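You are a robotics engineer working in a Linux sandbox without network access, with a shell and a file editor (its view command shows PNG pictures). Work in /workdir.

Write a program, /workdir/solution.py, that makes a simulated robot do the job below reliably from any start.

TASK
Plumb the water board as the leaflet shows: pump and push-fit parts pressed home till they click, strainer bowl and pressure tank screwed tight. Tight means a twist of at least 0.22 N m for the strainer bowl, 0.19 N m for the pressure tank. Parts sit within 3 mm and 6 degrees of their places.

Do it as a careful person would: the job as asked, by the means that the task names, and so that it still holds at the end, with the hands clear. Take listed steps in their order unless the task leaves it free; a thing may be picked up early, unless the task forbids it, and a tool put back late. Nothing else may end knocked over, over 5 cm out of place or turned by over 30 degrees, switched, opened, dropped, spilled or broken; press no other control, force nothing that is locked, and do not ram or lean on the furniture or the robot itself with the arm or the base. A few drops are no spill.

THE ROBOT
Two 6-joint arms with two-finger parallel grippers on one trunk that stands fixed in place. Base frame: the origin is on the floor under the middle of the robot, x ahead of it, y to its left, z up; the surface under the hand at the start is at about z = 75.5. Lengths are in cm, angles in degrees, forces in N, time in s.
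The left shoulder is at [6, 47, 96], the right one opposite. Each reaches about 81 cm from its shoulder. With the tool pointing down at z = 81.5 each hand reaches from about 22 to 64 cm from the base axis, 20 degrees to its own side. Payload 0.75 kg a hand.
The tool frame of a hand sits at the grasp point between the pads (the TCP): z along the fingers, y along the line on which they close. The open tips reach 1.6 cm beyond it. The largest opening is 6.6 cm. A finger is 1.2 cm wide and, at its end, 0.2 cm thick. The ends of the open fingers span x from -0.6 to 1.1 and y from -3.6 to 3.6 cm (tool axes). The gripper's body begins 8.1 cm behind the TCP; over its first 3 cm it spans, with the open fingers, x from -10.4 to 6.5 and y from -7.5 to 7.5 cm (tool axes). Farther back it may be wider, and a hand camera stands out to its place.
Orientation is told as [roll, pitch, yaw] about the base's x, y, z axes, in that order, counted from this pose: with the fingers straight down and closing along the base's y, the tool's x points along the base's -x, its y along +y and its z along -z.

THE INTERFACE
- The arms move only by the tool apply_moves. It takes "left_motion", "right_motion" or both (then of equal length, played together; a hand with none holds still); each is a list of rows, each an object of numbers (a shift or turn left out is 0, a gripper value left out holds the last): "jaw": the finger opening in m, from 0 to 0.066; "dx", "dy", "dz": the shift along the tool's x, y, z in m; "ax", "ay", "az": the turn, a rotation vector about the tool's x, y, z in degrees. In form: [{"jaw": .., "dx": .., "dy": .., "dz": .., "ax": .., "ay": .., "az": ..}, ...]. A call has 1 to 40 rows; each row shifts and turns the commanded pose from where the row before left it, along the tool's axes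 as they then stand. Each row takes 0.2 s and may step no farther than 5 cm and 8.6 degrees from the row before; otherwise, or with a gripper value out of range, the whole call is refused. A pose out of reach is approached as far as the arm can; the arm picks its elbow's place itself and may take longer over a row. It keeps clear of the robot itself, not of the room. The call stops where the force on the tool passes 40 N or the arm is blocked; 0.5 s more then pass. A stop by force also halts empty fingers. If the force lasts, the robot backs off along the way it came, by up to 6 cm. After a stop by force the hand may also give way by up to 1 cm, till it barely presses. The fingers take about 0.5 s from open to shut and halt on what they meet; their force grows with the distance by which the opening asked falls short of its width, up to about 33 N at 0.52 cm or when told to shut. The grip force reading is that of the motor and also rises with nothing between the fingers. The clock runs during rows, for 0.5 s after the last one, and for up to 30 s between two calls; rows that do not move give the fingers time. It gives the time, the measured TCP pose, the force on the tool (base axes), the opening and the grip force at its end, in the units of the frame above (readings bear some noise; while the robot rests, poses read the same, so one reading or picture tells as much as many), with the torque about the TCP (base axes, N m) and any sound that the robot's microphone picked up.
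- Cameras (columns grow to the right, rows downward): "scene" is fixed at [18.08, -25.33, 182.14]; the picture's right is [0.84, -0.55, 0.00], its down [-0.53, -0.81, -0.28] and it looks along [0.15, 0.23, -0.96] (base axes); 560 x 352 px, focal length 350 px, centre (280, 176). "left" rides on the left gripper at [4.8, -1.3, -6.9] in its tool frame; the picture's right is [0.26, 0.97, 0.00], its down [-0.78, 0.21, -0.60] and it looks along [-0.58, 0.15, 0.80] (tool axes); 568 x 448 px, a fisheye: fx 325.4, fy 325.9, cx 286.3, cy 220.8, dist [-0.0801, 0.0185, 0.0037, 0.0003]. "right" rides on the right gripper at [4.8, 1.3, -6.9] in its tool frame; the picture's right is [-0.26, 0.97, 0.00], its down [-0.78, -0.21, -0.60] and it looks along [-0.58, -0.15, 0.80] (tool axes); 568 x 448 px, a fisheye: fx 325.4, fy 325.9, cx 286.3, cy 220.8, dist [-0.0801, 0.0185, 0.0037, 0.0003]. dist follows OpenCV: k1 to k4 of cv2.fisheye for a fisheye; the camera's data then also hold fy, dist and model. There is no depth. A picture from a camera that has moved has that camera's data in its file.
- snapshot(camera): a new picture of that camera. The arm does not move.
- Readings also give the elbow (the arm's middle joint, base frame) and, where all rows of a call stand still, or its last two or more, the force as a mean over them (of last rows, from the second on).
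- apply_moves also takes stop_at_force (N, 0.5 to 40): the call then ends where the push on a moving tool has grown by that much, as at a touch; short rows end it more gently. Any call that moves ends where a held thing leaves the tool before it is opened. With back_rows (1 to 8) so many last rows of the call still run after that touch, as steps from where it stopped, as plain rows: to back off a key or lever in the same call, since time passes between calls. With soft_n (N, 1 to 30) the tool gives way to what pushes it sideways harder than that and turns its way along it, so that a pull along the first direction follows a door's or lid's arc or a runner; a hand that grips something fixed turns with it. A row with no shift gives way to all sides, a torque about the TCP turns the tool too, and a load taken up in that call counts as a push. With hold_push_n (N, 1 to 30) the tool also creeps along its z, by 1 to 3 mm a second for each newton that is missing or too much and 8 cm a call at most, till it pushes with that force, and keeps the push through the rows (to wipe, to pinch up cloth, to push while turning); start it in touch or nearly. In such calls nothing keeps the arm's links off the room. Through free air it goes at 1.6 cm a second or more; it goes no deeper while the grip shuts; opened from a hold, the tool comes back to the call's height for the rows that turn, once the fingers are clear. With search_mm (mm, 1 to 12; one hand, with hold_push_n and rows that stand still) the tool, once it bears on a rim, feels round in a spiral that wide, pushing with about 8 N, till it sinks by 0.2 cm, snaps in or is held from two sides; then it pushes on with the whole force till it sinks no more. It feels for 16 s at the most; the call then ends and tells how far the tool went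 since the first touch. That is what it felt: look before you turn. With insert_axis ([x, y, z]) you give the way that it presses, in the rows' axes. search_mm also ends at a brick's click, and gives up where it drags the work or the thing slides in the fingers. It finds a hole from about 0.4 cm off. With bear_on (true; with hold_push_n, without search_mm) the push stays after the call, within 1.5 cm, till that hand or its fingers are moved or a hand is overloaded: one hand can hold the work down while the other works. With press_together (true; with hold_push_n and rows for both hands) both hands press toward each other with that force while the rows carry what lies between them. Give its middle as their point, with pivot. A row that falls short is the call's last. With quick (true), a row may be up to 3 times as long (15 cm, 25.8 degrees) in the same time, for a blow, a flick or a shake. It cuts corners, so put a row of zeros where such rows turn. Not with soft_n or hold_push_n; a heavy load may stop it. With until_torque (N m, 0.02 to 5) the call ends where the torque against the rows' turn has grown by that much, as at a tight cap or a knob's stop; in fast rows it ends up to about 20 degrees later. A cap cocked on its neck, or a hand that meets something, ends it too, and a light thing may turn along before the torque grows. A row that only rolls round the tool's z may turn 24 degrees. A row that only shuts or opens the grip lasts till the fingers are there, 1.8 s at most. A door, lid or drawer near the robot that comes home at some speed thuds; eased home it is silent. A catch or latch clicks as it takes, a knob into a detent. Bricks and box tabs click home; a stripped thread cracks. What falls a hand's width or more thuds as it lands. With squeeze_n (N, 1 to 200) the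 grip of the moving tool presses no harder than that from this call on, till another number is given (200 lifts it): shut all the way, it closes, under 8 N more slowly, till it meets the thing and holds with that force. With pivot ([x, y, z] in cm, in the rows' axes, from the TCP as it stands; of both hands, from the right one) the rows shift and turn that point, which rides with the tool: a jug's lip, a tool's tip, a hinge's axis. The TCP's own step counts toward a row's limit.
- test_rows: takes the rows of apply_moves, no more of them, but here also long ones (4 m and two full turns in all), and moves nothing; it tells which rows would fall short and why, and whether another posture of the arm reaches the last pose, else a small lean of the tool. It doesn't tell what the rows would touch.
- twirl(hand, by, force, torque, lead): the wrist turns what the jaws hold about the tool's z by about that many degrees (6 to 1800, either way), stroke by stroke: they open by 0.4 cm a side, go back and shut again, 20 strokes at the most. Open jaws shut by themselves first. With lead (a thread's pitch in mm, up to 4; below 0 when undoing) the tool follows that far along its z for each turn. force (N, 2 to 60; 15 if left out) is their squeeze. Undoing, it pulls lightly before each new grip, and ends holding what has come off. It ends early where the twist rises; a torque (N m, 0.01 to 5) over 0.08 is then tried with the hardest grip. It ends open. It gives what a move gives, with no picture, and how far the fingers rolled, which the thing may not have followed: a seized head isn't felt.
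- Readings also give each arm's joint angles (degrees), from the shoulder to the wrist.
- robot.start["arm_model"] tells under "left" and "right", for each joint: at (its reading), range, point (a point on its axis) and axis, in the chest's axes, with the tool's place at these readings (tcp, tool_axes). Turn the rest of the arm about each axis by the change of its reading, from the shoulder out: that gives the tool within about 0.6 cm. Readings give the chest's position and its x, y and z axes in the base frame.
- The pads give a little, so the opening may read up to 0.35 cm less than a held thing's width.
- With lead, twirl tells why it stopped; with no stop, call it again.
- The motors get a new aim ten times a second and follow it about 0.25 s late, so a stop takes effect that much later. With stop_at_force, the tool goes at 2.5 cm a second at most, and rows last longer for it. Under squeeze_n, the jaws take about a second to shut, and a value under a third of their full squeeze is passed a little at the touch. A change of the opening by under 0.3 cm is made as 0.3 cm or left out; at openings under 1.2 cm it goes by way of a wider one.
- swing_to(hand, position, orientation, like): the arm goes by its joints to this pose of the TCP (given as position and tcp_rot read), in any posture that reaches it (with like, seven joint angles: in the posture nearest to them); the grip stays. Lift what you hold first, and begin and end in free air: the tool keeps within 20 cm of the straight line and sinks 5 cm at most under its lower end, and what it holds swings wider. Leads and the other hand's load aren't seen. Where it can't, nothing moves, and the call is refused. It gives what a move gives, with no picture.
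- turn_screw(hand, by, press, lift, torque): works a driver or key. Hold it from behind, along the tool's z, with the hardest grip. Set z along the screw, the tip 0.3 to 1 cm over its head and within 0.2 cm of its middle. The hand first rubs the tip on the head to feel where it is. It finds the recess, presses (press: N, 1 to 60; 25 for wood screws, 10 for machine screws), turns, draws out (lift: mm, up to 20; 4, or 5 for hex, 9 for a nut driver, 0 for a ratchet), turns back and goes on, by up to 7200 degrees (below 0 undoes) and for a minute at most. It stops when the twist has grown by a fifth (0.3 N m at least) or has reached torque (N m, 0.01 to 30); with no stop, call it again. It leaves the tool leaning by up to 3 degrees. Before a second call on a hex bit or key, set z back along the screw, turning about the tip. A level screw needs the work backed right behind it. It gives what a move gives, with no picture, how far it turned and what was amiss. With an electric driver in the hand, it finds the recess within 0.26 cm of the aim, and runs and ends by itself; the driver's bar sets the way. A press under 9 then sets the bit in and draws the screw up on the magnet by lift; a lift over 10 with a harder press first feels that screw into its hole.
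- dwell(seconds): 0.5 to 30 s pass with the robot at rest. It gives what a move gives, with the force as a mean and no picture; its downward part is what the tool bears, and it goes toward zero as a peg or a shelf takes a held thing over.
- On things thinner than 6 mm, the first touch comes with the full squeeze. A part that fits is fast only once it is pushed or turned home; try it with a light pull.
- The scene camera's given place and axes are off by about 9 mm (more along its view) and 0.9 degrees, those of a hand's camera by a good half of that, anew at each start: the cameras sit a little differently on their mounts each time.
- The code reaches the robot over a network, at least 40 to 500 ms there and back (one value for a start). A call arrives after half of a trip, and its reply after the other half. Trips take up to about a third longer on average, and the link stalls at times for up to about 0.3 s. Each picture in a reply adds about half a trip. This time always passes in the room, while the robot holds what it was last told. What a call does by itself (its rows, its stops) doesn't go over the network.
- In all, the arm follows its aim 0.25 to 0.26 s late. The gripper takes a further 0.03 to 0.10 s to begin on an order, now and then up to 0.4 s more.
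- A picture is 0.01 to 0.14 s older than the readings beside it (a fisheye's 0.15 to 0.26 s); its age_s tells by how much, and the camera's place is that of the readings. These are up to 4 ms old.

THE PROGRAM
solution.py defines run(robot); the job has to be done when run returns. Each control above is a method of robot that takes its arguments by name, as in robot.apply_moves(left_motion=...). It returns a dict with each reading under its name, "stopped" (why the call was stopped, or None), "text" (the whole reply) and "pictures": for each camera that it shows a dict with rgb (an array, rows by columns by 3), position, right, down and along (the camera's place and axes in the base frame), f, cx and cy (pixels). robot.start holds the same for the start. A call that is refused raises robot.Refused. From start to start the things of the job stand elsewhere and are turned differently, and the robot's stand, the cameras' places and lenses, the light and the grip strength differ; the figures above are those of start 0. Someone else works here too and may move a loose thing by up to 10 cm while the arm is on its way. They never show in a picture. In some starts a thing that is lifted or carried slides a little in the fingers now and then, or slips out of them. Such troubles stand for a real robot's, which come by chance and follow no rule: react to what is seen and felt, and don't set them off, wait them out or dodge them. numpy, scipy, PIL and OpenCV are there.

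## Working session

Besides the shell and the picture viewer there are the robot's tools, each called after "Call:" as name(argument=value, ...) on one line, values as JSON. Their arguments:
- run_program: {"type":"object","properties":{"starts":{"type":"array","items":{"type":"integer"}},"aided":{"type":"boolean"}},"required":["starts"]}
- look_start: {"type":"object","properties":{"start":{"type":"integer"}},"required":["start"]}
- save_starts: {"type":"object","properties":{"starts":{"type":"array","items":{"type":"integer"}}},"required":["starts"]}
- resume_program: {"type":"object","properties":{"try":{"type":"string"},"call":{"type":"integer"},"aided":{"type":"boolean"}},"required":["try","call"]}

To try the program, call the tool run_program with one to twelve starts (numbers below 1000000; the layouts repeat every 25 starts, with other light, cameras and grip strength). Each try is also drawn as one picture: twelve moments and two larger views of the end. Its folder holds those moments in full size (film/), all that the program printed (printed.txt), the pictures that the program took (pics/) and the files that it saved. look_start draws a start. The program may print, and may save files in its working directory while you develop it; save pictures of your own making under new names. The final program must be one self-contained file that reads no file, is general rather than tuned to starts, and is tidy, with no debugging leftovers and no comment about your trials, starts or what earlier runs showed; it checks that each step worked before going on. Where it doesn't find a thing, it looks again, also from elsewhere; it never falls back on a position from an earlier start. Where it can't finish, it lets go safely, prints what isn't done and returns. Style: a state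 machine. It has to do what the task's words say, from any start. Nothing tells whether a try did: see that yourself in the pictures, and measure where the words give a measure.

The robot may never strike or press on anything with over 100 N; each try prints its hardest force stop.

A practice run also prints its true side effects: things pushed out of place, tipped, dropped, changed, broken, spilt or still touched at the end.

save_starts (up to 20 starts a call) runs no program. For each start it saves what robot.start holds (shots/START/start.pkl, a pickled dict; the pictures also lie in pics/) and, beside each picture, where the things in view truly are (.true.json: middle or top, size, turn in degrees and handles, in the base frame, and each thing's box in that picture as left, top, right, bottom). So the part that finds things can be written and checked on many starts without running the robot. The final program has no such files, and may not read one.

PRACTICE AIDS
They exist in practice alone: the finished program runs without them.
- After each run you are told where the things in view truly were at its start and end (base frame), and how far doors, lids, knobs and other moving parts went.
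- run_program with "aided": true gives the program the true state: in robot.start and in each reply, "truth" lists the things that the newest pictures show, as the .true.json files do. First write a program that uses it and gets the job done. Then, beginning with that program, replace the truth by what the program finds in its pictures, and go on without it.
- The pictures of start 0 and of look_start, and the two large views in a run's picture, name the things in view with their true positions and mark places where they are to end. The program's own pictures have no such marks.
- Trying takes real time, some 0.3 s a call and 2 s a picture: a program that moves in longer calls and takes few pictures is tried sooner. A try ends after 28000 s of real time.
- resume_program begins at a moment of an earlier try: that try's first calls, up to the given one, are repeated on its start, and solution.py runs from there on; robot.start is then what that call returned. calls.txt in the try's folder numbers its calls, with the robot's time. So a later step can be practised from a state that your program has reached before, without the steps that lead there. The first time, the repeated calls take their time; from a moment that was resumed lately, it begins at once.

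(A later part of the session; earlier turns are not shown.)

```bash
cd /workdir; cat tmp/us5.py; cat src/35_jobs.py
```

```text
"""us5.py RUN_startS ck firstpic count part : replay a survey's search for a part"""
import sys; sys.path.insert(0,'tmp')
from pu import *
from geo import tile,save
def survey_views(job,d,first,count):
    job.rig.robot=Fake(); out=[]
    fs=[f for f in sorted(glob.glob(d+'/pics/*.png'),key=lambda f:int(f.split('/')[-1].split('_')[0])) if int(f.split('/')[-1].split('_')[0])>=first][:count]
    for f in fs:
        arm=getattr(job.rig,f[:-4].split('_')[-1]); job.rig.other(arm).joints=HOME.copy(); job.rig.robot.f=f[:-4]; out.append(job.eyes.view(arm))
    return out
if __name__=='__main__':
    run,ck,first,count,name=sys.argv[1:6]; job=load(run,int(ck)); p=[p for p in job.parts if p.name==name][0]
    views=survey_views(job,'runs/'+run,int(first),int(count)); print(''.join(v.arm.side[0] for v in views))
    print([(b.name,b.middle.round(1)) for b in job.parts if b.pose is not None and not b.fitted])
    known=[b for b in job.rig.bodies if b is not p and b.pose is not None]; sv=Survey(views,known); ims=[]
    G=sv.guesses(p,4)[:2]+([eval(sys.argv[6])] if len(sys.argv)>6 else [])
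    for g in G:
        p.pose=g; vs=[copy.copy(v) for v in sv.nearest(p,4)]
        f=Fit(vs,[p],{p:stiffness((5,5,12),(.8,.8,.3))}|dict.fromkeys(vs,CAMERA),known,spreads=(8,4,2.5,1.5)); sh,c=f.support()
        print(g[:3,3],angle(g[:3,2],Z).round(),'->',p.middle,round(sh,2),round(c),round(sh*c/(c+5),2),sv.is_free(p,p.pose))
        row=[draw(v,f.outlines,3,crop=(v.project(p.middle),40)) for v in vs]; ims+=row+[row[0]*0]*(4-len(row))
    save('tmp/a.png',tile(ims,4))
# ---------------------------------------------------------------- parts, their grips and their seats

PAD = np.array([0.4, 0.0, 0.9])          # the middle of the finger pads, in the tool frame
LEANS, SPINS = np.arange(0, 181, 10), np.arange(0, 360, 10)

FIX, PASS, SHIFT = range(3)              # what a grip is good for at best: fixing a part, handing it over, or moving it
ASKEW, ENDWISE = (-30, 30), (75, 105)


class Handle(typing.NamedTuple):
    """A round stretch of a part where it may be gripped.

    bite is how far the fingertips pass its middle, and play how much wider they open. In a tight
    spot the grip may slide along it, and close at a slant in the given range. With a radius it is
    the wall of a ring round the axis. With a rise the hand comes down to it more steeply than it points.
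    """

    middle: tuple
    axis: np.ndarray
    diameter: float
    bite: float = 0.7
    cost: float = 0
    use: int = FIX
    slide: float = 0
    slant: tuple = (-4, 4)
    play: float = 1.4
    radius: float = 0
    rise: float = 0

    @property
    def opening(self):
        return min(self.diameter + self.play, OPEN)


def grip_poses(handle, spin, lean, roll, bite, slide=0, slant=0, shove=0):
    """Poses of the tool in the part's frame.

    shove is how far off their middle the pads take it. Each number may be an array.
    """
    def along(axis, lengths):
        return translations(np.atleast_1d(lengths)[:, None] * axis)

    return (frame(handle.axis, across(handle.axis)[0], handle.middle) @ along(Z, slide) @ turn(Z, spin)
            @ shift(handle.radius * Y) @ turn(X, slant) @ turn(Y, 180 - lean) @ turn(Z, roll)
            @ along(X, shove - PAD[0]) @ along(Z, bite - FINGERTIP))


class Part(Body):
    """A loose part.

    seat is its place in the board's frame, depth how far it sinks into that place, and joint how it
    is fixed there; once it has sunk in by sink, it stays there by itself. folds tells how often it
    looks the same in a full turn about its z; 0 means round. faint is the share of its edges that
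    shows at least, and top_heavy how far its centre of mass lies over its middle.
    """

    def __init__(self, name, shape, seat, depth, joint, handles, folds=0, pinch=(0, 200), weight=0.2, two_ended=False,
                 faint=0.4, sink=0.5, push=24, top_heavy=0):
        super().__init__(name, shape)
        self.seat, self.depth, self.joint, self.handles = seat, depth, joint, handles
        self.folds, self.pinch, self.weight, self.two_ended = folds, pinch, weight, two_ended
        self.faint, self.sink, self.push, self.top_heavy = faint, sink, push * (joint == 'push'), top_heavy
        self.leans, self.entered, self.fitted = False, False, False
        self.turned, self.setbacks, self.bar = 0, 0, faint

    def grips(self):
        """The grips that close squarely on the middle of a handle, with the spins about it side by side."""
        kinds = [(h, lean, roll) for h in self.handles if h.use != SHIFT for lean in LEANS for roll in (0, 180)]
        return Grips(self, np.concatenate([grip_poses(h, SPINS, lean, roll, h.bite) for h, lean, roll in kinds]),
                     [h for h, _, _ in kinds for _ in SPINS], 1 if self.folds else len(SPINS))

    @property
    def sole(self):
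        """Points round the part's lower end."""
        return self.shape.marks[self.shape.marks[:, 2] < 0.1]

    @property
    def broad(self):
        return np.ptp(self.sole, axis=0).max() > 6

    def holds(self, width, handle):
        """Whether fingers that stop at this width have the handle between them."""
        return max(0.4 * handle.diameter, self.pinch[0] + 0.05) < width < handle.diameter + 0.4


class Grips:
    """Ways to hold a part, as tool poses in its frame. Runs of stride grips differ by a spin that doesn't show."""

    def __init__(self, part, poses, handles, stride=1):
        self.poses, self.handles, self.stride = poses, handles, stride
        self.widths, self.openings, self.costs, self.uses, self.rises = np.array(
            [(h.diameter, h.opening, h.cost, h.use, h.rise) for h in handles], float).reshape(-1, 5).T
        for width, opening in set(zip(self.widths, self.openings)):
            chosen = np.flatnonzero((self.widths == width) & (self.openings == opening))
            for jaw, back in ((width + 0.3, 0), (opening, 0), (opening, 1.5), (opening, 3)):
                balls = placed(self.poses[chosen[::stride]] @ shift(0, 0, -back), hand_balls(jaw))
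                gaps = part.shape.distance(balls[..., :3].reshape(-1, 3), 4.0).reshape(balls.shape[:2]) - balls[..., 3]
                self.costs[chosen[np.repeat(gaps.min(1), stride) < 0]] = np.inf

    def beside(self, grip, width, wanted=True):
        """The cost of each grip for a second hand, while a first one holds the part with this grip."""
        costs = np.full(len(self.costs), np.inf)
        first = placed(grip, np.vstack([hand_balls(width), finger_balls(width + 1)]))
        for second in np.unique(self.widths):
            chosen = np.flatnonzero(np.isfinite(self.costs) & (self.widths == second) & wanted
                                    & (angle(self.poses[:, :3, 2], grip[:3, 2]) > 45))
            for part in np.array_split(chosen, len(chosen) // 100 + 1):
                balls = placed(self.poses[part], np.vstack([hand_balls(second), finger_balls(second + 1.4)]))
                costs[part] = tightness(ball_gaps(balls, first) - 0.15) * 2
        return costs


def make_parts():
    """The parts in the leaflet's order."""
    def port(name, z):
        return shift(MANIFOLD_X, PORTS[name], z)

    def link(name, span, colour, seat):
        handles = [Handle((0, 0, 4.05), Y, 1.16, 0.9, slide=span / 2 - 2.9, slant=ASKEW)]
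        for y in (-span / 2, span / 2):
            handles += [Handle((0, y, 3.2), Z, 2.06, 0.7, 1, PASS, 1.0, (-15, 15)),
                        Handle((0, y, 0.7), Z, 1.16, 0.7, 1, PASS, 0.3, ASKEW),
                        Handle((0, y - np.sign(y), 4.05), Y, 2.06, 0.7, 1, SHIFT, 0.8, (-15, 15))]
        return Part(name, link_shape(span, colour), seat, 1.7, 'push', handles, folds=2)

    stem = PORT_TOP - 1.72
    parts = [
        Part('pump', pump_shape(), shift(*CRADLE, 0), 0.8, 'push',
             [Handle((0, 0.2, 3.68), Y, 4.88, 1.2, slide=0.5), Handle((0, -4.5, 3.68), Y, 4.88, 1.2, 8, SHIFT, 2)],
             folds=1, weight=5.5, faint=0.28, sink=0.12, push=38),
        Part('ring', ring_shape(), shift(*STRAINER, 2.22), 1.7, 'drop',
             [Handle((0, 0, 0.2), Z, 0.4, bite, cost, radius=2.32) for bite, cost in ((0.45, 0), (0.14, 6))],
             pinch=(0, 12), two_ended=True, sink=1.25),
        Part('screen', screen_shape(), shift(*STRAINER, 2.6), 0.9, 'set',
             [Handle((0, 0, 3.2), Z, 2.3, slide=0.4), Handle((0, 0, 0.8), Z, 2.3, 0.7, 1, PASS, 0.4),
              Handle((0, 0, 2), Z, 4.0, 0.7, 2, SHIFT, 0, ENDWISE)], pinch=(0, 8), two_ended=True, sink=0.45),
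        Part('bowl', bowl_shape(), shift(*STRAINER, 2.5), 1.0, 'screw', [Handle((0, 0, 3.2), Z, 4.7, 1.0, slide=0.5)],
             pinch=(3.6, 200), faint=0.3, sink=-0.2),
        link('short link', 7.5, BLACK, shift(MANIFOLD_X - 3.75, PORTS['link'], stem) @ turn(Z, 90)),
        link('long link', 9.0, PAINTS['blue'], shift(OUTLET[0], OUTLET[1] - 4.5, stem)),
        Part('tank', tank_shape(), port('tank', 3.03), 1.05, 'screw',
             [Handle((0, 0, z), Z, 5.58, 1.2, cost, slide=0.7) for z, cost in ((9.3, 0.5), (7.0, 0), (4.5, 1))]
             + [Handle((0, 0, 0.45), Z, 1.56, 0.9, 8, SHIFT, 0.15, (-10, 10)),
                Handle((0, 0, 12.95), Z, 0.84, 0.9, 9, SHIFT, 0, (-10, 10))], weight=2.2, sink=0.2),
        Part('stop', stop_shape(), port('stop', stem), 1.7, 'push',
             [Handle((0, 0, 2.85), Z, 1.8, 0.45, slant=(-15, 15)),
              Handle((0, 0, 0.55), Z, 1.18, 0.5, 1, PASS, 0.2, ASKEW),
              Handle((0, 0, 1.65), Z, 3.3, 0.55, 2, SHIFT, 0, ENDWISE)], faint=0.33),
        Part('gauge', gauge_shape(), port('gauge', stem), 1.7, 'push',
             [Handle((0, 0, 3.8), Z, 4.2, 0.8, slide=0.3), Handle((0, 0, 0.8), Z, 1.16, 0.7, 1, PASS, 0.3)],
             weight=0.6, faint=0.3, top_heavy=1.1)]
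    parts += [Part(f'{colour} riser', riser_shape(PAINTS[colour]), port(colour, stem), 1.7, 'push',
                   [Handle((0, 0, 4.6), Z, 1.18, 0.9, slide=0.8), Handle((0, 0, 3.4), Z, 1.18, 0.9, 0.5, slant=ASKEW),
                    Handle((0, 0, 1.4), Z, 1.18, 0.9, 0.5, PASS, 0.8)], two_ended=True)
              for colour in ('green', 'red', 'blue')]
    parts += [Part(f'{colour} valve', valve_shape(PAINTS[colour]), port(colour, stem + 4.5), 1.7, 'push',
                   [Handle((0, 0, 4.5), Z, 2.16, 0.8, slide=0.4), Handle((0, 0, 1.1), Z, 2.16, 0.7, 1, PASS, 0.4)],
                   folds=1)
              for colour in ('green', 'red', 'blue')]
    return parts
```

```bash
cd /workdir; cat src/62_find.py; cat src/60_eyes.py
```

```text
# ---------------------------------------------------------------- finding things

CELL, CORNER, CELLS = 0.6, np.array([18.0, -78.0, TABLE + 0.2]), (120, 260, 16)


def resting_poses(part):
    """The ways in which a part can rest on a level surface, with its middle over the origin."""
    points, tilts = part.shape.edges(part.shape.middle + 1000 * Y)[0] - part.shape.middle, np.arange(-2, 183, 2)
    poses = []
    for spin in np.arange(0, 360 / part.folds, 90) if part.folds else [0]:
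        turns = turn(Y, tilts) @ turn(Z, spin)
        heights = -carry(turns, points)[..., 2].min(1)
        masses = heights + part.top_heavy * turns[:, 2, 2]
        for k in range(1, len(tilts) - 1):
            stable = masses[k] <= masses[max(k - 5, 0):k + 6].min()
            if stable and (spin == 0 or 0 < tilts[k] < 180) and not (part.two_ended and tilts[k] > 170):
                poses.append((heights[k], shift(0, 0, heights[k]) @ turns[k] @ shift(-part.shape.middle)))
    lowest = min(height for height, _ in poses)
    return [rest for k, (height, rest) in enumerate(poses) if k == 0 or height < 1.5 * lowest]


def swatches(body, count=40):
    """Points spread just under a body's upper surface, and their colours."""
    spots = np.c_[grid(*2 * [np.linspace(-1, 1, 41) * body.shape.reach]), np.zeros(41 * 41)]
    found = []
    for way in [Z] + [unit(Z + side) for side in (X, Y, -X, -Y)]:
        eye = body.middle + 100 * way
        rays = unit(carry(frame(way, X + Y, body.middle), spots) - eye)
        depth, colour, _, index = cast([body], eye, rays)
        found.append(np.c_[eye + rays[index == 0] * (depth[index == 0, None] + 0.3), colour[index == 0]])
    found = np.vstack(found)
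    return np.hsplit(found[np.random.default_rng(0).choice(len(found), count)], 2)


def alike(tones, wanted, paler=1.0, richer=1.0):
    """How much each tone is like the wanted one, or a paler or richer shade of it, from 0 to 1."""
    hues, hue = tones[..., 1:], wanted[..., 1:]
    miss = hues - hue * np.clip(dot(hues, hue) / (dot(hue, hue) + 1e-6), paler, richer)[..., None]
    spread = 0.14 + 0.15 * norm(hue - tone(WOOD)[1:])
    return np.exp(-0.5 * (dot(miss, miss) / spread ** 2 + ((tones[..., 0] - wanted[..., 0]) / 0.45) ** 2))


class Survey:
    """A set of views, searched for things that aren't among the known bodies.

    A thing has to stand out from surroundings that are span cells wide.
    """

    def __init__(self, views, known, span=25):
        self.views, self.known, self.span, self.volumes = views, known, span, {}

    def evidence(self):
        """For each view: its tones, how unexplained they are, the cells that it sees and their pixels."""
        centres, evidence = CORNER + CELL * np.indices(CELLS).reshape(3, -1).T, []
        for view in self.views:
            columns, rows = view.size // 3
            pixels = grid(np.arange(rows), np.arange(columns))[:, ::-1] * 3 + 1
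            rays = view.rays(pixels)
            depth, colour, _, index = cast([*self.known, *view.hand], view.position, rays)
            tones = tone(cv2.resize(view.rgb[:3 * rows, :3 * columns], (columns, rows), interpolation=cv2.INTER_AREA))
            tones, level = tones.reshape(-1, 3), (view.on_level(pixels, TABLE) - CORNER) / CELL
            wood = (index < 0) & ((level > 0) & (level < CELLS))[:, :2].all(1) & (norm(tones - tone(WOOD)) < 0.7)
            if wood.sum() > 100:
                tones = tones - np.median(tones[wood], 0) + tone(WOOD)
            at = view.project(centres)
            cells = np.flatnonzero(view.shows(at))
            at = (at[cells] // 3).astype(np.int32) @ np.array([1, columns], np.int32)
            free = norm(centres[cells] - view.position) < depth[at] + 0.5
            evidence.append((tones, 1 - alike(tones, tone(colour)), cells[free].astype(np.int32), at[free]))
        return evidence

    def volume(self, colour):
        """For each cell, how well the views agree that something new of this colour stands out there."""
        if colour not in self.volumes:
            total, count = np.zeros(np.prod(CELLS), np.float32), np.full(np.prod(CELLS), 0.5, np.float32)
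            for tones, new, cells, at in self.evidence:
                total[cells] += (alike(tones, tone(colour), 0.7, 1.5) * new)[at]
                count[cells] += 1
            agreed = (total / count).reshape(CELLS)
            self.volumes[colour] = (agreed - cv2.blur(agreed, (self.span, self.span))).ravel()
        return self.volumes[colour]

    def floor(self):
        """The columns of cells in which a loose thing may rest, and the point on which it rests in each."""
        places = np.indices(CELLS[:2]).reshape(2, -1).T
        spots = np.c_[CORNER[:2] + CELL * places, np.full(len(places), TABLE)]
        free = (np.abs(spots - self.known[0].position - (7, 0, 0)) < (27, 60, 9)).all(1)
        for body in self.known:
            if body.name in ('board', 'rack', 'holder'):
                spots[body.distance(spots + 0.5 * Z, 1.0) < 0, 2] = body.position[2]
            elif body.name in ('leaflet', 'wall'):
                free &= body.distance(spots + Z, 1.0) > 0.7
        return places[free], spots[free]

    def guesses(self, part, count):
        """The poses at rest at which the part's colours agree best with the views."""
        places, spots = self.floor
        strides = np.array([CELLS[1] * CELLS[2], CELLS[2], 1])
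        starts = places @ strides[:2] + np.round((spots[:, 2] - TABLE) / CELL).astype(int)
        chosen = []
        for rest in resting_poses(part):
            points, colours = swatches(Body('guess', part.shape, rest))
            low = points[:, 2] < 7
            volumes = [self.volume(tuple(colour)) for colour in colours[low]]
            weights = np.minimum(norm(tone(colours[low]) - tone(WOOD)), 1) ** 2
            found, yaws = [], np.arange(0, 360, 15) if part.folds or abs(rest[2, 2]) < 0.99 else [0]
            for yaw in yaws:
                jumps = np.round((carry(turn(Z, yaw), points[low]) - 0.2 * Z) / CELL).astype(int)
                jumps[:, 2] = np.maximum(jumps[:, 2], 0)
                scores = np.average([volume.take(starts + jump, mode='clip')
                                     for volume, jump in zip(volumes, jumps @ strides)], 0, weights)
                for _ in range(3 if len(yaws) > 1 else 20):
                    best = scores.argmax()
                    found.append((scores[best], shift(spots[best]) @ turn(Z, yaw) @ rest))
                    scores[norm(places - places[best]) < 2 / CELL] = -1
            chosen += [item for item in sorted(found, key=lambda item: -item[0])[:24] if self.is_free(part, item[1])]
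        best = max([score for score, _ in chosen], default=0)
        judged = [self.glance(part, guess, score / best) for score, guess in chosen if score > 0.25 * best]
        chosen = []
        for _, guess in sorted(judged, key=lambda item: -item[0]):
            if len(chosen) < count and all(unlikeness(part, guess, other) > 0.3 * part.shape.reach for other in chosen):
                chosen.append(guess)
        return chosen

    def is_free(self, part, guess):
        """Whether no known body takes the space that the part needs at this pose."""
        marks, core = carry(guess, part.shape.marks), carry(guess, part.shape.middles)
        return all(np.mean(body.distance(marks, 0.0) < -0.4) < 0.1 and np.mean(body.distance(core, 0.0) < -0.3) < 0.25
                   for body in self.known)

    def glance(self, part, guess, colours):
        """A quick rating of a guess by its edges, and the guess shifted to where they agree best."""
        part.pose = guess
        poses = translations(grid(steps(0.6, 0.2), steps(0.6, 0.2), [0])) @ guess
        scores = np.zeros(len(poses))
        for view in self.showing(part)[:3]:
            scores += best_pose(view, part, [], poses, 2.5, 50)
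        return scores.max() / 3 + 0.2 * colours, poses[scores.argmax()]

    def showing(self, body):
        """The views that show the body past the fingers, the nearest first."""
        marks, shown = carry(body.pose, body.shape.marks[:12]), []
        for view in sorted(self.views, key=lambda view: norm(view.position - body.middle)):
            inside = view.shows(view.project(marks))
            if len(shown) < 8 and inside.mean() > 0.3:
                clear = cast(view.hand, view.position, unit(marks - view.position))[0] > norm(marks - view.position)
                shown += [view] * bool((inside & clear).mean() > 0.4)
        return shown

    def nearest(self, body, count):
        """The views that show most of the body's edges."""
        return sorted(self.showing(body), key=lambda view: -Outline(view, body, self.known).weights.sum())[:count]

    def check(self, body, guess, doubt):
        """Fits the body from the guess on; tells the share of its edges that were found."""
        body.pose = guess
        views = [copy.copy(view) for view in self.nearest(body, 4)]
        fit = Fit(views, [body], {body: doubt} | dict.fromkeys(views, CAMERA), self.known, spreads=(8, 4, 2.5, 1.5))
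        share, count = fit.support()
        return share * count / (count + 5), body.pose

    def find_stand(self, stand, around):
        """Searches the neighbourhood of a pose for one of the big things that stay on the table."""
        stand.pose = around
        poses = np.concatenate([translations(grid(steps(12, 0.8), steps(12, 0.8), [0])) @ around @ turn(Z, yaw)
                                for yaw in steps(20, 4)])
        scores, found = sum(best_pose(view, stand, self.known, poses, 6, 100) for view in self.nearest(stand, 3)), []
        for _ in range(3):
            guess = poses[np.argmax(scores)]
            scores = scores * (norm(poses[:, :3, 3] - guess[:3, 3]) > 2)
            found.append(self.check(stand, guess, stiffness((0.05, 0.05, 4), (1, 1, 0.05))))
        share, stand.pose = max(found, key=lambda item: item[0])
        return share

    def find_at_home(self, part, home):
        """Tells whether the part is where its stand keeps it."""
        share, _ = self.check(part, home, stiffness((0.3, 0.3, 10), 0.3))
        part.pose, part.leans = levelled(part, home), False
        return share > part.faint

    def find_part(self, part):
        """Tries the part wherever its colours show; tells the share of its edges at the best place."""
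        doubt = stiffness((5, 5, 12), (0.8, 0.8, 0.3))
        found = [(*self.check(part, guess, doubt), guess) for guess in self.guesses(part, 4)]
        found = [item for item in found if self.is_free(part, item[1])]
        share, leaning, guess = max(found, key=lambda item: item[0], default=(0, None, None))
        if leaning is None:
            part.pose = None
            return 0
        upright = swing(carry(leaning, part.shape.middle), leaning[:3, :3] @ guess[2, :3], Z) @ leaning
        part.leans = self.check(part, upright, stiffness((0.2, 0.2, 12), (0.8, 0.8, 0.3)))[0] < share - 0.06
        part.pose = leaning if part.leans else levelled(part, guess)
        return share


def levelled(part, rest):
    """The part's pose, brought to the height that it has when it rests on its support."""
    return shift(0, 0, carry(rest, part.shape.middle)[2] - part.middle[2]) @ part.pose


def unlikeness(part, a, b):
    """How far the part's ends lie apart between two poses, apart from turns that don't show."""
    ends = part.shape.middle + part.shape.reach * np.array([Z, -Z, X * (part.folds == 1), Y * (part.folds == 1)])
    gap = norm(carry(a, ends) - carry(b, ends)).max()
    return max(gap, part.shape.reach * norm(np.cross(a[:3, 1], b[:3, 1]))) if part.folds == 2 else gap


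def homes(part, rack, holder):
    """The poses in which the two stands keep a part."""
    colour = part.name.split()[0]
    places = {'ring': (rack, -4.5, 0.5, 0.8, 0), 'bowl': (rack, -11.5, 4, 0, 0), 'tank': (holder, 4, -4, -1, 0),
              'long link': (holder, -6, 0, -1.7, 0), 'short link': (holder, 3.25, 4.5, -1.7, 90),
              f'{colour} riser': (rack, 3.5, {'blue': -5.2, 'red': 5.2}.get(colour, 0), -1.8, 0),
              f'{colour} valve': (rack, 11.5, {'red': -5.2, 'green': 5.2}.get(colour, 0), 0, 0)}
    if part.name not in places:
        return []
    stand, x, y, z, yaw = places[part.name]
    return [stand.pose @ shift(x, y, z) @ turn(Z, yaw)]
# ---------------------------------------------------------------- looking and calibrating

CAMERA = stiffness(0.25, 0.1)            # how well a calibrated arm knows its camera's pose


def best_pose(view, body, others, poses, blur, samples=160):
    """Scores of a stack of poses of the body, judged by the edges that it shows at its own pose."""
    outline = Outline(view, body, others, hidden_by_hand=False)
    if len(outline) < 8:
        return np.zeros(len(poses))
    outline.thin(samples)
    return np.concatenate([edge_scores(outline, view.project(carry(chunk, outline.local)), blur)
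                           for chunk in np.array_split(poses, len(poses) // 500 + 1)])


def grid(*axes):
    return np.array(list(itertools.product(*axes)), float)


def steps(reach, size):
    return np.arange(-round(reach / size), round(reach / size) + 1) * size


class Eyes:
    """Takes pictures, and learns from them where the cameras and the hands truly are."""

    def __init__(self, rig):
        self.rig = rig
        self.board = Body('board', board_shape())
        self.sightings = []

    def view(self, arm):
        """A new picture of an arm's camera, placed by the arm's calibration."""
        view = View(self.rig.robot.snapshot(camera=arm.side)['pictures'][arm.side])
        arm.joints = arm.nominal_joints(view.pose @ inverse(arm.stated_mount))
        arm.follow()
        other = self.rig.other(arm)
        view.arm, view.joints, view.width = arm, arm.joints, arm.width
        view.beside = finger_bodies(other.tool, other.width) + [Body('palm', PALM, other.tool)]
        self.place(view)
        return view

    @staticmethod
    def place(view, camera=None):
        arm = view.arm
        view.pose = arm.forward(view.joints) @ arm.mount if camera is None else camera
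        view.hand = finger_bodies(view.pose @ inverse(arm.mount), view.width) + view.beside

    @staticmethod
    def fit_mount(arm, views):
        """Corrects a camera's place on its hand by the outline of the open fingers, which stay dark in all views."""
        light = np.percentile([view.rgb.mean(-1) for view in views], 75, axis=0)
        clear = np.clip((light / np.median(light) - 0.35) / 0.45, 0, 1)[..., None]
        view, fingers = copy.copy(views[0]), finger_bodies(np.eye(4), OPEN)
        view.rgb, view.blurred = clear * WOOD + (1 - clear) * BLACK, {}
        view.pose, view.hand = arm.stated_mount, []
        shifts = translations(grid(steps(1.4, 0.14), steps(1.4, 0.14), steps(1.5, 0.3)))
        scores = sum(best_pose(view, finger, fingers, inverse(shifts) @ finger.pose, 6, 60) for finger in fingers)
        view.pose = shifts[scores.argmax()] @ arm.stated_mount
        fit = Fit([view], fingers, {view: stiffness(0.35, 0.4)}, anchors={view: arm.stated_mount})
        trace('mount', fit=fit, step=offset(arm.stated_mount, view.pose))
        if min(fit.support(finger)[0] for finger in fingers) < 0.6:
            raise Trouble(f'the {arm.side} camera did not see its fingers')
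        arm.mount = view.pose

    def find_board(self, view):
        """Searches the whole working area for the board."""
        board, found = self.board, []
        board.pose = shift(48, 0, BOARD_TOP)
        places = translations(grid(48 + steps(12, 1), steps(22, 1), [BOARD_TOP]))
        tip = view.arm.forward(view.joints)[:3, 3]
        poses = np.concatenate([turn_about(tip, Z, yaw) @ places for yaw in steps(8, 4)])
        scores = best_pose(view, board, [], poses, 7)
        for _ in range(5):
            board.pose = poses[scores.argmax()]
            scores[norm(poses[:, :3, 3] - board.position) < 2.5] = 0
            fit = Fit([view], [board], {board: stiffness(3, 1.5)}, spreads=(16, 10, 6, 3, 1.5))
            found.append((fit.support()[1] * (fit.support()[0] > 0.55), board.pose))
        count, seen = max(found, key=lambda item: item[0])
        board.pose = shift(*seen[:2, 3], BOARD_TOP) @ turn(Z, heading(seen[:3, 0]))
        if count < 100:
            board.pose = None
            return False
        self.place(view, board.pose @ inverse(seen) @ view.pose)
        return self.sight(view, 0)

    def sight(self, view, doubt):
        """Notes where the camera is by the board, to calibrate the arm by. It may be off by doubt degrees."""
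        if len(Outline(view, self.board, [])) < 150:
            return False
        if doubt:
            tip = view.arm.forward(view.joints)[:3, 3]
            turns = grid(steps(doubt, 1.2), steps(doubt, 1.2), steps(1.3 * doubt, 2))
            poses = np.tile(np.eye(4), (len(turns), 1, 1))
            poses[:, :3, :3] = Rotation.from_rotvec(turns, degrees=True).as_matrix()
            poses = shift(tip) @ poses @ shift(-tip)
            scores = best_pose(view, self.board, [], poses @ self.board.pose, 5) - 2e-4 * dot(turns, turns)
            self.place(view, inverse(poses[scores.argmax()]) @ view.pose)
        fit = Fit([view], [self.board], {view: stiffness(2, 1)}, self.rig.bodies,
                  spreads=(12, 7, 4, 2, 1.3) if doubt else (5, 2.5, 1.3))
        share, count = fit.support()
        if share < 0.55 or count < 50:
            return False
        self.note(view, fit.seen)
        return True

    def note(self, view, information):
        floor = np.linalg.inv(stiffness(0.1, 0.04))
        information = np.linalg.solve(np.eye(6) + information @ floor, information)
        self.sightings.append((view.arm, view.joints, inverse(self.board.pose) @ view.pose,
                               (information + information.T) / 2))

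    def calibrate(self, move_board):
        """Finds the errors of both arms, and the board's place, that best explain all sightings."""
        arms, size = self.rig.arms, len(ERROR_SPREAD)
        spread = np.r_[ERROR_SPREAD, ERROR_SPREAD, np.full(3, 10 if move_board else 1e-4)]
        owners, joints, cameras, informations = (np.array(column) for column in zip(*self.sightings))

        def board_at(x):
            return nudged(self.board.pose, np.r_[0, 0, x[-1], x[-3:-1], 0])

        def misses(x):
            expected = np.zeros(cameras.shape)
            for arm, error in zip(arms, x[:2 * size].reshape(2, size)):
                expected[owners == arm] = arm.forward(joints[owners == arm], error) @ arm.mount
            return offset(expected, board_at(x) @ cameras)

        x = np.r_[arms[0].error, arms[1].error, 0, 0, 0]
        for _ in range(4 if move_board else 1):
            here = misses(x)
            jacobian = np.stack([(misses(x + 1e-3 * e) - here) / 1e-3 for e in np.eye(len(x))], -1)
            surprise = np.einsum('ni,nij,nj->n', here, informations, here)
            weights = informations / np.sqrt(1 + surprise / 12)[:, None, None]
            matrix = np.einsum('nia,nij,njb->ab', jacobian, weights, jacobian, optimize=True) + np.diag(spread ** -2)
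            x = x - np.linalg.solve(matrix, np.einsum('nia,nij,nj->a', jacobian, weights, here) + x / spread ** 2)
        arms[0].error, arms[1].error = x[:2 * size].reshape(2, size)
        self.board.pose = board_at(x)
        return misses(np.r_[x[:-3], 0, 0, 0])

    def orient(self, views):
        """Finds the board and calibrates both arms by a first round of views."""
        for arm in self.rig.arms:
            self.fit_mount(arm, [view for view in views if view.arm is arm])
        for view in views:
            self.place(view)
        central = sorted(views, key=lambda view: norm(view.on_level(view.centre, BOARD_TOP) - (50, 0, BOARD_TOP)))
        if not any(self.find_board(view) for view in central[:8]):
            raise Trouble('the board was not found')
        for final in (False, True):
            for view in central:
                known = sum(sighting[0] is view.arm for sighting in self.sightings)
                self.place(view)
                if self.sight(view, 0 if final else 6 if known < 3 else 2.4) and not final:
                    self.calibrate(True)
            if not final:
                self.sightings = []
        if min(sum(sighting[0] is arm for sighting in self.sightings) for arm in self.rig.arms) < 3:
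            raise Trouble('a camera saw too little of the board')
        self.calibrate(True)
        for view in views:
            self.place(view)

    def anchor(self, view):
        """Places a close view by the board; tells whether enough of the board showed."""
        fit = Fit([view], [self.board], {view: stiffness(0.6, 0.3)}, self.rig.bodies, spreads=(12, 6, 3, 1.5))
        share, count = fit.support()
        trace('anchor', fit=fit)
        if share < 0.35 or share * count < 14:
            self.place(view)
            return False
        self.place(view, view.pose)
        self.note(view, fit.seen)
        return True

    def both_views(self, arm):
        """This arm's view and, if it shows enough of the board to be placed by it, the other's."""
        views = [self.view(each) for each in (arm, self.rig.other(arm))]
        return [view for view in views if self.anchor(view) or view.arm is arm]

    def spot(self, part, views, options, doubt):
        """Fits the part from the best of these optional poses on; tells the share of its edges that were found."""
        start, others = part.pose, [body for body in self.rig.bodies if body is not part]
        misses = norm(carry(options, part.shape.marks) - carry(start, part.shape.marks)).mean(1)
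        scores = sum(best_pose(view, part, [*others, *view.hand], options, 4, 100) for view in views) / len(views)
        part.pose = options[(scores - 0.03 * misses).argmax()]
        fit = Fit(views, [part], {part: doubt}, others, spreads=(8, 4, 2.5, 1.5), anchors={part: start})
        share, count = fit.support()
        if not part.folds:
            tilt = swing(start[:3, 3], start[:3, 2], part.pose[:3, 2])
            part.pose = shift(part.position - start[:3, 3]) @ tilt @ start
        trace('spot', fit=fit, step=offset(start, part.pose))
        return share * count / (count + 5)

    def spot_standing(self, part, view, reach, level):
        """Corrects the pose of a part at rest within reach of its believed place, with its middle near the level."""
        middle = part.middle
        yaws = steps(12 * reach, 6) if part.folds or abs(part.pose[2, 2]) < 0.95 else [0]
        options = np.concatenate([translations(grid(steps(reach, reach / 8), steps(reach, reach / 8), [0]))
                                  @ turn_about(middle, Z, yaw) @ part.pose for yaw in yaws])
        tilt = 3 if part.leans else 0.3
        share = self.spot(part, [view], options, tied(part, shift(middle), (tilt, tilt, 10), (reach, reach, 0.35)))
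        sight, drift = part.middle - view.position, part.middle[2] - level
        part.pose = shift(sight * (np.clip(drift, -0.35, 0.35) - drift) / min(sight[2], -0.5 * norm(sight))) @ part.pose
        return share

    def spot_seated(self, part, views, seat):
        """Fits a part that lies in its seat or askew on it."""
        part.pose = seat
        tilts = [np.eye(4), *(turn(axis, 15) for axis in turn(Z, np.arange(0, 360, 45))[:, :3, 0])]
        places = translations(grid(steps(0.6, 0.2), steps(0.6, 0.2), np.arange(-0.3, 1.6, 0.3))) @ seat
        return self.spot(part, views, np.concatenate([places @ tilt for tilt in tilts]), stiffness(8, 0.6))

    def spot_held(self, arm, views, hand, reach):
        """Corrects the arm's grip on its load; tells whether that was seen. hand is where the tool truly is."""
        part, pads, several, found = arm.load, hand @ shift(PAD), len(views) > 1, []
        for size in (reach, 1.5, 2.6)[:2 + several]:
            part.pose = hand @ inverse(arm.grip)
            slides = translations(grid(steps(size, size / 5), [0], steps(size, size / 5)))
            options = np.concatenate([pads @ slides @ turn(Y, swung) @ inverse(pads) @ part.pose
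                                      for swung in steps(20 * size, 4)])
            hinge = frame(hand[:3, 1], part.pose[:3, :3] @ arm.handle.axis, pads[:3, 3])
            turns = np.array([8 if arm.handle.use == SHIFT or arm.handle.radius else 0.8, 10 * size, 6 * size])
            turns *= (1 + several) * (0.1 if part.shape.clear else 0.5)
            share = self.spot(part, views, options, tied(part, hinge, turns, (0.4 * size, 0.4 * size, 0.1)))
            if share > part.faint:
                found.append((share - 0.06 * size, part.pose))
            if share > part.faint + 0.2 * several:
                break
        if found:
            arm.grip = inverse(max(found, key=lambda item: item[0])[1]) @ hand
        arm.follow()
        return bool(found)
```

```bash
cd /workdir; sed -n 1,330p src/70_job.py
```

```text
# ---------------------------------------------------------------- the job

# Where each camera looks in the survey: x, y to its own side, tilt, heading and roll.
SURVEY = np.array([(44, 2, 10, 0, 0), (31, 14, 0, 0, -30), (44, 22, 30, 45, 70), (29, 33, 0, 0, 0), (29, 52, 0, 0, 30),
                   (49, 42, 0, 0, 0), (66, 33, 15, 0, 0), (64, 12, 30, -25, -45), (57, -2, 32, 5, 10)])
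UNSEEN = Body('unseen', Shape([box((22, 95), (-75, 75), (TABLE, 88.5), WOOD)]), np.eye(4))
PATIENCE = 12                            # setbacks with one part before the job is given up
DIPS = 9                                 # tries at a seat's mouth before the grip is thought over
THREAD = 800                             # degrees that a thread takes at least
TWIST = 0.4                              # N m at which a thread is left


class Lost(Trouble):
    """The part isn't where it was believed to be."""


class Job:
    """The state machine. Each state is a method that returns the next one."""

    def __init__(self, robot):
        self.rig = Rig(robot)
        self.eyes = Eyes(self.rig)
        self.board = self.eyes.board
        self.planner = Planner(self.rig, self.board)
        self.parts = make_parts()
        self.stands = Body('rack', rack_shape()), Body('holder', holder_shape())
        self.part = self.parts[0]
        self.arm = self.source = self.way = self.seat = self.hold = self.swing = self.last_seen = self.trouble = None
        self.rounds, self.watched, self.dips, self.beside = 0, False, 0, np.zeros(2)

    def step(self, state):
        try:
            return state()
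        except (Trouble, self.rig.robot.Refused) as trouble:
            trace('TROUBLE', str(trouble)[:150])
            print(f'Setback at the {self.part.name}: {trouble}')
            self.trouble = trouble
            self.part.setbacks += 1
            if state == self.finish:
                return None
            return self.recover if self.part.setbacks <= PATIENCE else self.finish

    # -- finding things

    def look_round(self):
        """Views of the whole table, from other places each time."""
        rig, views, random = self.rig, [], np.random.default_rng(self.rounds)
        self.rounds += 1
        with rig.minding(UNSEEN):
            for arm in (rig.right, rig.left):
                views.append(self.eyes.view(arm))
                changes = random.normal(size=SURVEY.shape) * (2, 4, 5, 15, 20) * (self.rounds > 1)
                for x, y, tilt, swung, roll in SURVEY + changes:
                    target = np.array([x, -arm.sign * y, RACK_TOP])
                    look = (turn(Z, heading(target - arm.shoulder) + arm.sign * swung) @ turn(Y, -tilt)
                            @ pose(FINGERS_DOWN) @ turn(Z, arm.sign * roll))
                    posture = arm.solve(shift(target) @ look @ shift(-arm.mount[:3, 3] - 30 * SIGHT))
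                    if arm.slack(posture) > 1 and rig.gaps(arm.balls(posture, OPEN), [UNSEEN]) > 1.5:
                        with contextlib.suppress(NoWay):
                            rig.travel(arm, posture, OPEN)
                            views.append(self.eyes.view(arm))
                rig.park(arm)
        return views

    def look_at(self, place):
        """Views of a place from five sides."""
        rig, views, target = self.rig, [], np.r_[place[:2], RACK_TOP + 1]
        arm = min(rig.arms, key=lambda arm: norm(arm.shoulder - target))
        side = turn(Z, 137.5 * self.part.setbacks)[:3, 0]

        def merit(sights):
            used = sum(4 * np.exp(-(angle(sights, target - view.position) / 25) ** 2) for view in views)
            return norm(sights) / 8 + unit(sights) @ (3 * Z + side) + used

        space = Body('unseen', Shape([upright(0, 0, -3, 1.5 * self.part.shape.reach, 11, WOOD)]), shift(target))
        with rig.minding(space):
            for _ in range(5):
                with contextlib.suppress(NoWay):
                    rig.travel(arm, self.planner.viewpoint(arm, target, (23, 28, 34), merit, [space], 6), OPEN)
                    views.append(self.eyes.view(arm))
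        return views

    def survey(self):
        """Looks over the whole table, and finds everything that isn't fitted yet."""
        views, earlier = self.look_round(), {part: part.pose for part in self.parts if part.pose is not None}
        if not self.rig.bodies:
            self.eyes.orient(views)
        self.rig.bodies = known = [self.board, Body('wall', wall_shape(), self.board.pose)]
        known += [part for part in self.parts if part.fitted or part.entered]
        rack, holder = self.stands
        survey = Survey(views, known)
        for stand, x, y, z in ((rack, 0, 32, RACK_TOP), (holder, 11, -34, RACK_TOP),
                               (Body('leaflet', leaflet_shape()), 24, 0, TABLE)):
            survey.find_stand(stand, shift(*(self.board.position[:2] + (x, y)), z))
            known.append(stand)
        for part in self.parts:
            if part not in known and any(survey.find_at_home(part, home) for home in homes(part, rack, holder)):
                known.append(part)
        for sure, span in ((0.25, 25), (0.25, 11), (0, 25)):
            survey = Survey(views, known, span)
            for part in sorted(self.parts, key=lambda part: -part.shape.reach):
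                if part not in known and survey.find_part(part) > part.faint + sure:
                    known.append(part)
        missing = [part for part in self.parts if part not in known]
        for part in missing:
            part.pose = earlier[part] if part in earlier and survey.is_free(part, earlier[part]) else None
        known += missing
        return self.survey if self.rounds < 2 and any(part.pose is None for part in missing) else self.choose

    def locate(self):
        """Looks for the part round where it last was: on its stand, lying about, or in its seat."""
        part = self.part
        if part.pose is not None:
            self.last_seen, part.pose = part.middle, None
        if self.last_seen is None:
            return self.survey
        views = self.look_at(self.last_seen)
        survey = Survey(views, [body for body in self.rig.bodies if body.pose is not None])
        if not any(survey.find_at_home(part, home) for home in homes(part, *self.stands)):
            share, lying = survey.find_part(part), part.pose
            if self.seat is not None and self.eyes.spot_seated(part, views, self.seat) > max(share, part.faint):
                return self.judge
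            part.pose = lying if share > part.faint + 0.1 else None
        if part.pose is None:
            return self.survey
        trace('located', part.middle)
        if norm(part.middle - self.last_seen) > 1:
            part.bar = part.faint
        return self.pick

    def choose(self):
        """Turns to the first part that isn't fitted yet."""
        waiting = [part for part in self.parts if not part.fitted]
        if not waiting:
            return self.finish
        if waiting[0] is not self.part:
            self.part, self.seat, self.last_seen = waiting[0], None, None
            for arm in self.rig.arms:
                arm.tried = []
        return self.regrip if self.part.entered else self.pick

    # -- getting hold of a part

    def take(self, arm, grip, handle):
        """Closes the hand on the part with this grip, looking twice on the way."""
        part, rig, giver = self.part, self.rig, self.rig.other(arm)
        trace('take', arm.side, handle=handle, at=part.middle, tilt=angle(part.pose[:3, 2], Z))
        arm.tried.append(part.pose @ grip)
        rig.travel(arm, arm.solve(backed(part.pose @ grip, APPROACH, handle.rise)), handle.opening)
        level = part.middle[2]
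        for reach in (1.4, 0.5):
            view, before = self.eyes.view(arm), part.pose
            if giver.load:
                options = translations(grid(*3 * [steps(reach / 2, reach / 6)])) @ part.pose
                share = self.eyes.spot(part, [view], options, tied(part, shift(part.middle), 2, reach / 3))
            else:
                share = self.eyes.spot_standing(part, view, reach, level)
            if share < part.bar * (1 if reach > 1 else 0.7):
                part.pose, part.bar = before, 0.7 * part.bar
                raise Lost(f'the {part.name} is not in its place')
            if giver.load:
                giver.grip = inverse(part.pose) @ giver.tool
            if reach > 1:
                rig.line(arm, backed(part.pose @ grip, 3.2, handle.rise), 0.15)
        axis = unit((part.pose @ grip)[:3, 2] - handle.rise * Z)
        rig.settle(arm, backed(part.pose @ grip, 2.6, handle.rise), axis=axis, within=0.15)
        if rig.creep(arm, part.pose @ grip, PAD, axis, 0.9):
            rig.settle(arm, part.pose @ grip, axis=axis, within=0.1, tries=3)
        elif norm((part.pose @ grip - arm.tool)[:3, 3]) > 0.45:
            raise Lost(f'the fingers met something at the {part.name}')
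        miss = offset(grip @ shift(PAD), inverse(part.pose) @ arm.tool @ shift(PAD))
        rig.grip(arm, *part.pinch)
        trace('gripped', miss=miss, width=arm.width, wanted=handle.diameter, lean=angle(grip[:3, 2], -Z), tilt=angle(axis, -Z), q=arm.joints)
        if not part.holds(arm.width, handle) or handle.use != SHIFT and arm.width < handle.diameter - 0.4:
            raise Lost(f'the fingers missed the {part.name}')
        closing, square = grip[:3, 1], np.cross(grip[:3, 1], handle.axis)
        miss -= np.r_[square * (miss[:3] @ square), closing * (miss[3:] @ closing)]
        giver.load, arm.load, arm.handle, arm.grip = None, part, handle, nudged(grip @ shift(PAD), miss) @ shift(-PAD)
        self.arm, arm.bias, part.leans = arm, np.eye(4), False

    def let_go(self, arm):
        """Opens the fingers a little and draws the hand back."""
        arm.load = None
        self.rig.grip(arm, min(arm.width + 1.1, OPEN))
        self.rig.line(arm, arm.tool @ shift(0, 0, -APPROACH / 2), 0.15)

    def pick(self):
        if self.part.pose is None:
            raise Lost(f'the {self.part.name} has not been seen')
        self.take(*self.planner.pick_for(self.part))
        self.source, self.part.turned = self.part.pose, 0
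        return self.lift

    def lift(self):
        if self.is_at_seat():
            self.draw_out()
        self.rig.line(self.arm, shift(0, 0, HOVER + 1) @ self.arm.tool, 0.08)
        return self.inspect

    def inspect(self):
        """Looks how the part lies in the hand, and decides how to go on with it."""
        arm, part = self.arm, self.part
        self.eyes.spot_held(arm, [self.eyes.view(arm)], arm.tool, 0.6)
        self.way = self.planner.way_on(arm, arm.grip, arm.handle, Outlook(self.planner, part))
        trace('way', self.way.kind, self.way.cost, lean=angle(arm.grip[:3, 2], -Z), w=arm.width)
        return {'fix': self.align, 'pass': self.hand_over, 'lay': self.set_down, None: self.put_back}[self.way.kind]

    def hand_over(self):
        giver, grips = self.arm, self.part.grips
        self.rig.travel(giver, giver.solve(self.way.place @ giver.grip))
        self.eyes.spot_held(giver, [self.eyes.view(giver)], giver.tool, 0.6)
        self.take(self.rig.other(giver), grips.poses[self.way.index], grips.handles[self.way.index])
        self.let_go(giver)
        self.rig.line(giver, giver.tool @ shift(0, 0, -APPROACH / 2))
        return self.inspect

    def lay(self, place):
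        """Lowers the part to this pose or till it touches down, and lets go."""
        arm, tool = self.arm, place @ self.arm.grip
        self.rig.travel(arm, arm.solve(shift(0, 0, HOVER) @ tool))
        self.rig.creep(arm, shift(0, 0, -0.3) @ tool, PAD, -Z, 0.9)
        trace('laid', miss=offset(tool, arm.tool), F=arm.force)
        self.part.pose = place
        self.let_go(arm)

    def set_down(self):
        """Lays the part where it can be picked up better."""
        self.lay(self.way.place)
        return self.again

    def again(self):
        self.part.setbacks += 1
        return self.pick if self.part.setbacks <= PATIENCE else self.finish

    def put_back(self):
        self.lay(self.source)
        raise Lost(f'the {self.part.name} could not be used as it was held')

    # -- bringing it to its seat

    def height(self):
        """How far the part is above its seat."""
        return self.part.position[2] - self.seat[2, 3]

    def aside(self):
        """How far the part is beside its seat."""
        return self.part.position[:2] - self.seat[:2, 3]

    def is_at_seat(self):
        return self.seat is not None and self.part.pose is not None and norm(self.aside()) < 1.5

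    def is_in(self):
        """Whether the part stands upright in its seat's mouth."""
        part = self.part
        return (self.is_at_seat() and norm(self.aside()) < 0.35 and -0.8 < self.height() < part.depth - part.sink
                and angle(part.pose[:3, 2], Z) < 8)

    def has_clicked(self):
        return self.part.joint == 'push' and self.is_at_seat() and 'snap' in self.rig.heard

    def over(self, height):
        """The tool's pose with the part so far above its seat."""
        return shift(*self.beside, height) @ self.seat @ self.arm.grip

    @property
    def foot(self):
        """The part's lower end, in the tool frame."""
        return inverse(self.arm.grip)[:3, 3]

    def watch(self, across):
        """Has the other camera look on from the side, as squarely across this direction as it can."""
        other, across = self.rig.other(self.arm), unit(across * (1, 1, 0))

        def merit(sights):
            return norm(sights) / 6 + 4 * (unit(sights) @ across) ** 2 + 8 * unit(sights)[:, 2] ** 2

        with contextlib.suppress(NoWay):
            mouth = self.seat[:3, 3] + (self.part.depth + 0.5) * Z
            self.rig.travel(other, self.planner.viewpoint(other, mouth, (14, 18, 23, 29, 36), merit, [self.part]), OPEN)
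            self.watched = True

    def measure(self, reach, twice=False):
        """Finds the held part's pose against the board with both cameras, the other one from one side or from two.

        The holding hand drifts while the other changes sides, so the first side's view is carried along with it.
        """
        arm, other, earlier = self.arm, self.rig.other(self.arm), []
        if self.rig.is_parked(other) or not self.watched:
            self.watch(np.cross(self.over(0)[:3, 1], Z))
        if twice:
            first, tool = self.eyes.view(other), arm.tool
            earlier = [first] * self.eyes.anchor(first)
            self.watch(first.position - self.seat[:3, 3])
            drift = arm.tool @ inverse(tool)
            for thing in (first, *first.hand):
                thing.pose = drift @ thing.pose
        views = self.eyes.both_views(arm) + earlier
        hand = views[0].pose @ inverse(arm.mount)
        arm.grip = arm.grip @ inverse(arm.bias)
        seen = self.eyes.spot_held(arm, views, hand, reach)
        arm.bias = inverse(hand) @ arm.tool
        arm.grip = arm.grip @ arm.bias
        arm.follow()
        return seen

    def align(self):
        """Holds the part over its seat."""
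        arm, self.seat = self.arm, self.way.place
        self.watched, self.dips, self.beside, self.rig.heard = False, 0, np.zeros(2), ''
        arm.tried.append(self.over(0))
        self.rig.travel(arm, arm.solve(self.over(self.part.depth + HOVER)))
        arm.bias = np.eye(4)
        self.measure(0.8)
        if arm.slack(arm.solve(self.over(0))) < 0:
            raise NoWay(f'the seat is out of reach as the {self.part.name} is held')
        return self.drop if self.part.joint == 'drop' else self.dip

    def draw_out(self):
        """Pulls the part clear of its seat. A steady pull doesn't wedge it as a straight move would."""
        for force in (3, 5, 8, 12, 16):
            if self.height() < self.part.depth + 0.1:
                self.rig.bear(self.arm, self.arm.tool, -force, self.foot)
                self.show(f'drawn {force}')

    def hover(self, height, twice=False):
        """Holds the part still so far over its seat, and measures where it truly is."""
        self.rig.line(self.arm, self.over(height), 0.1)
        self.rig.settle(self.arm, self.over(height), self.foot, within=0.2, tries=2)
        self.measure(0.4, twice)
```

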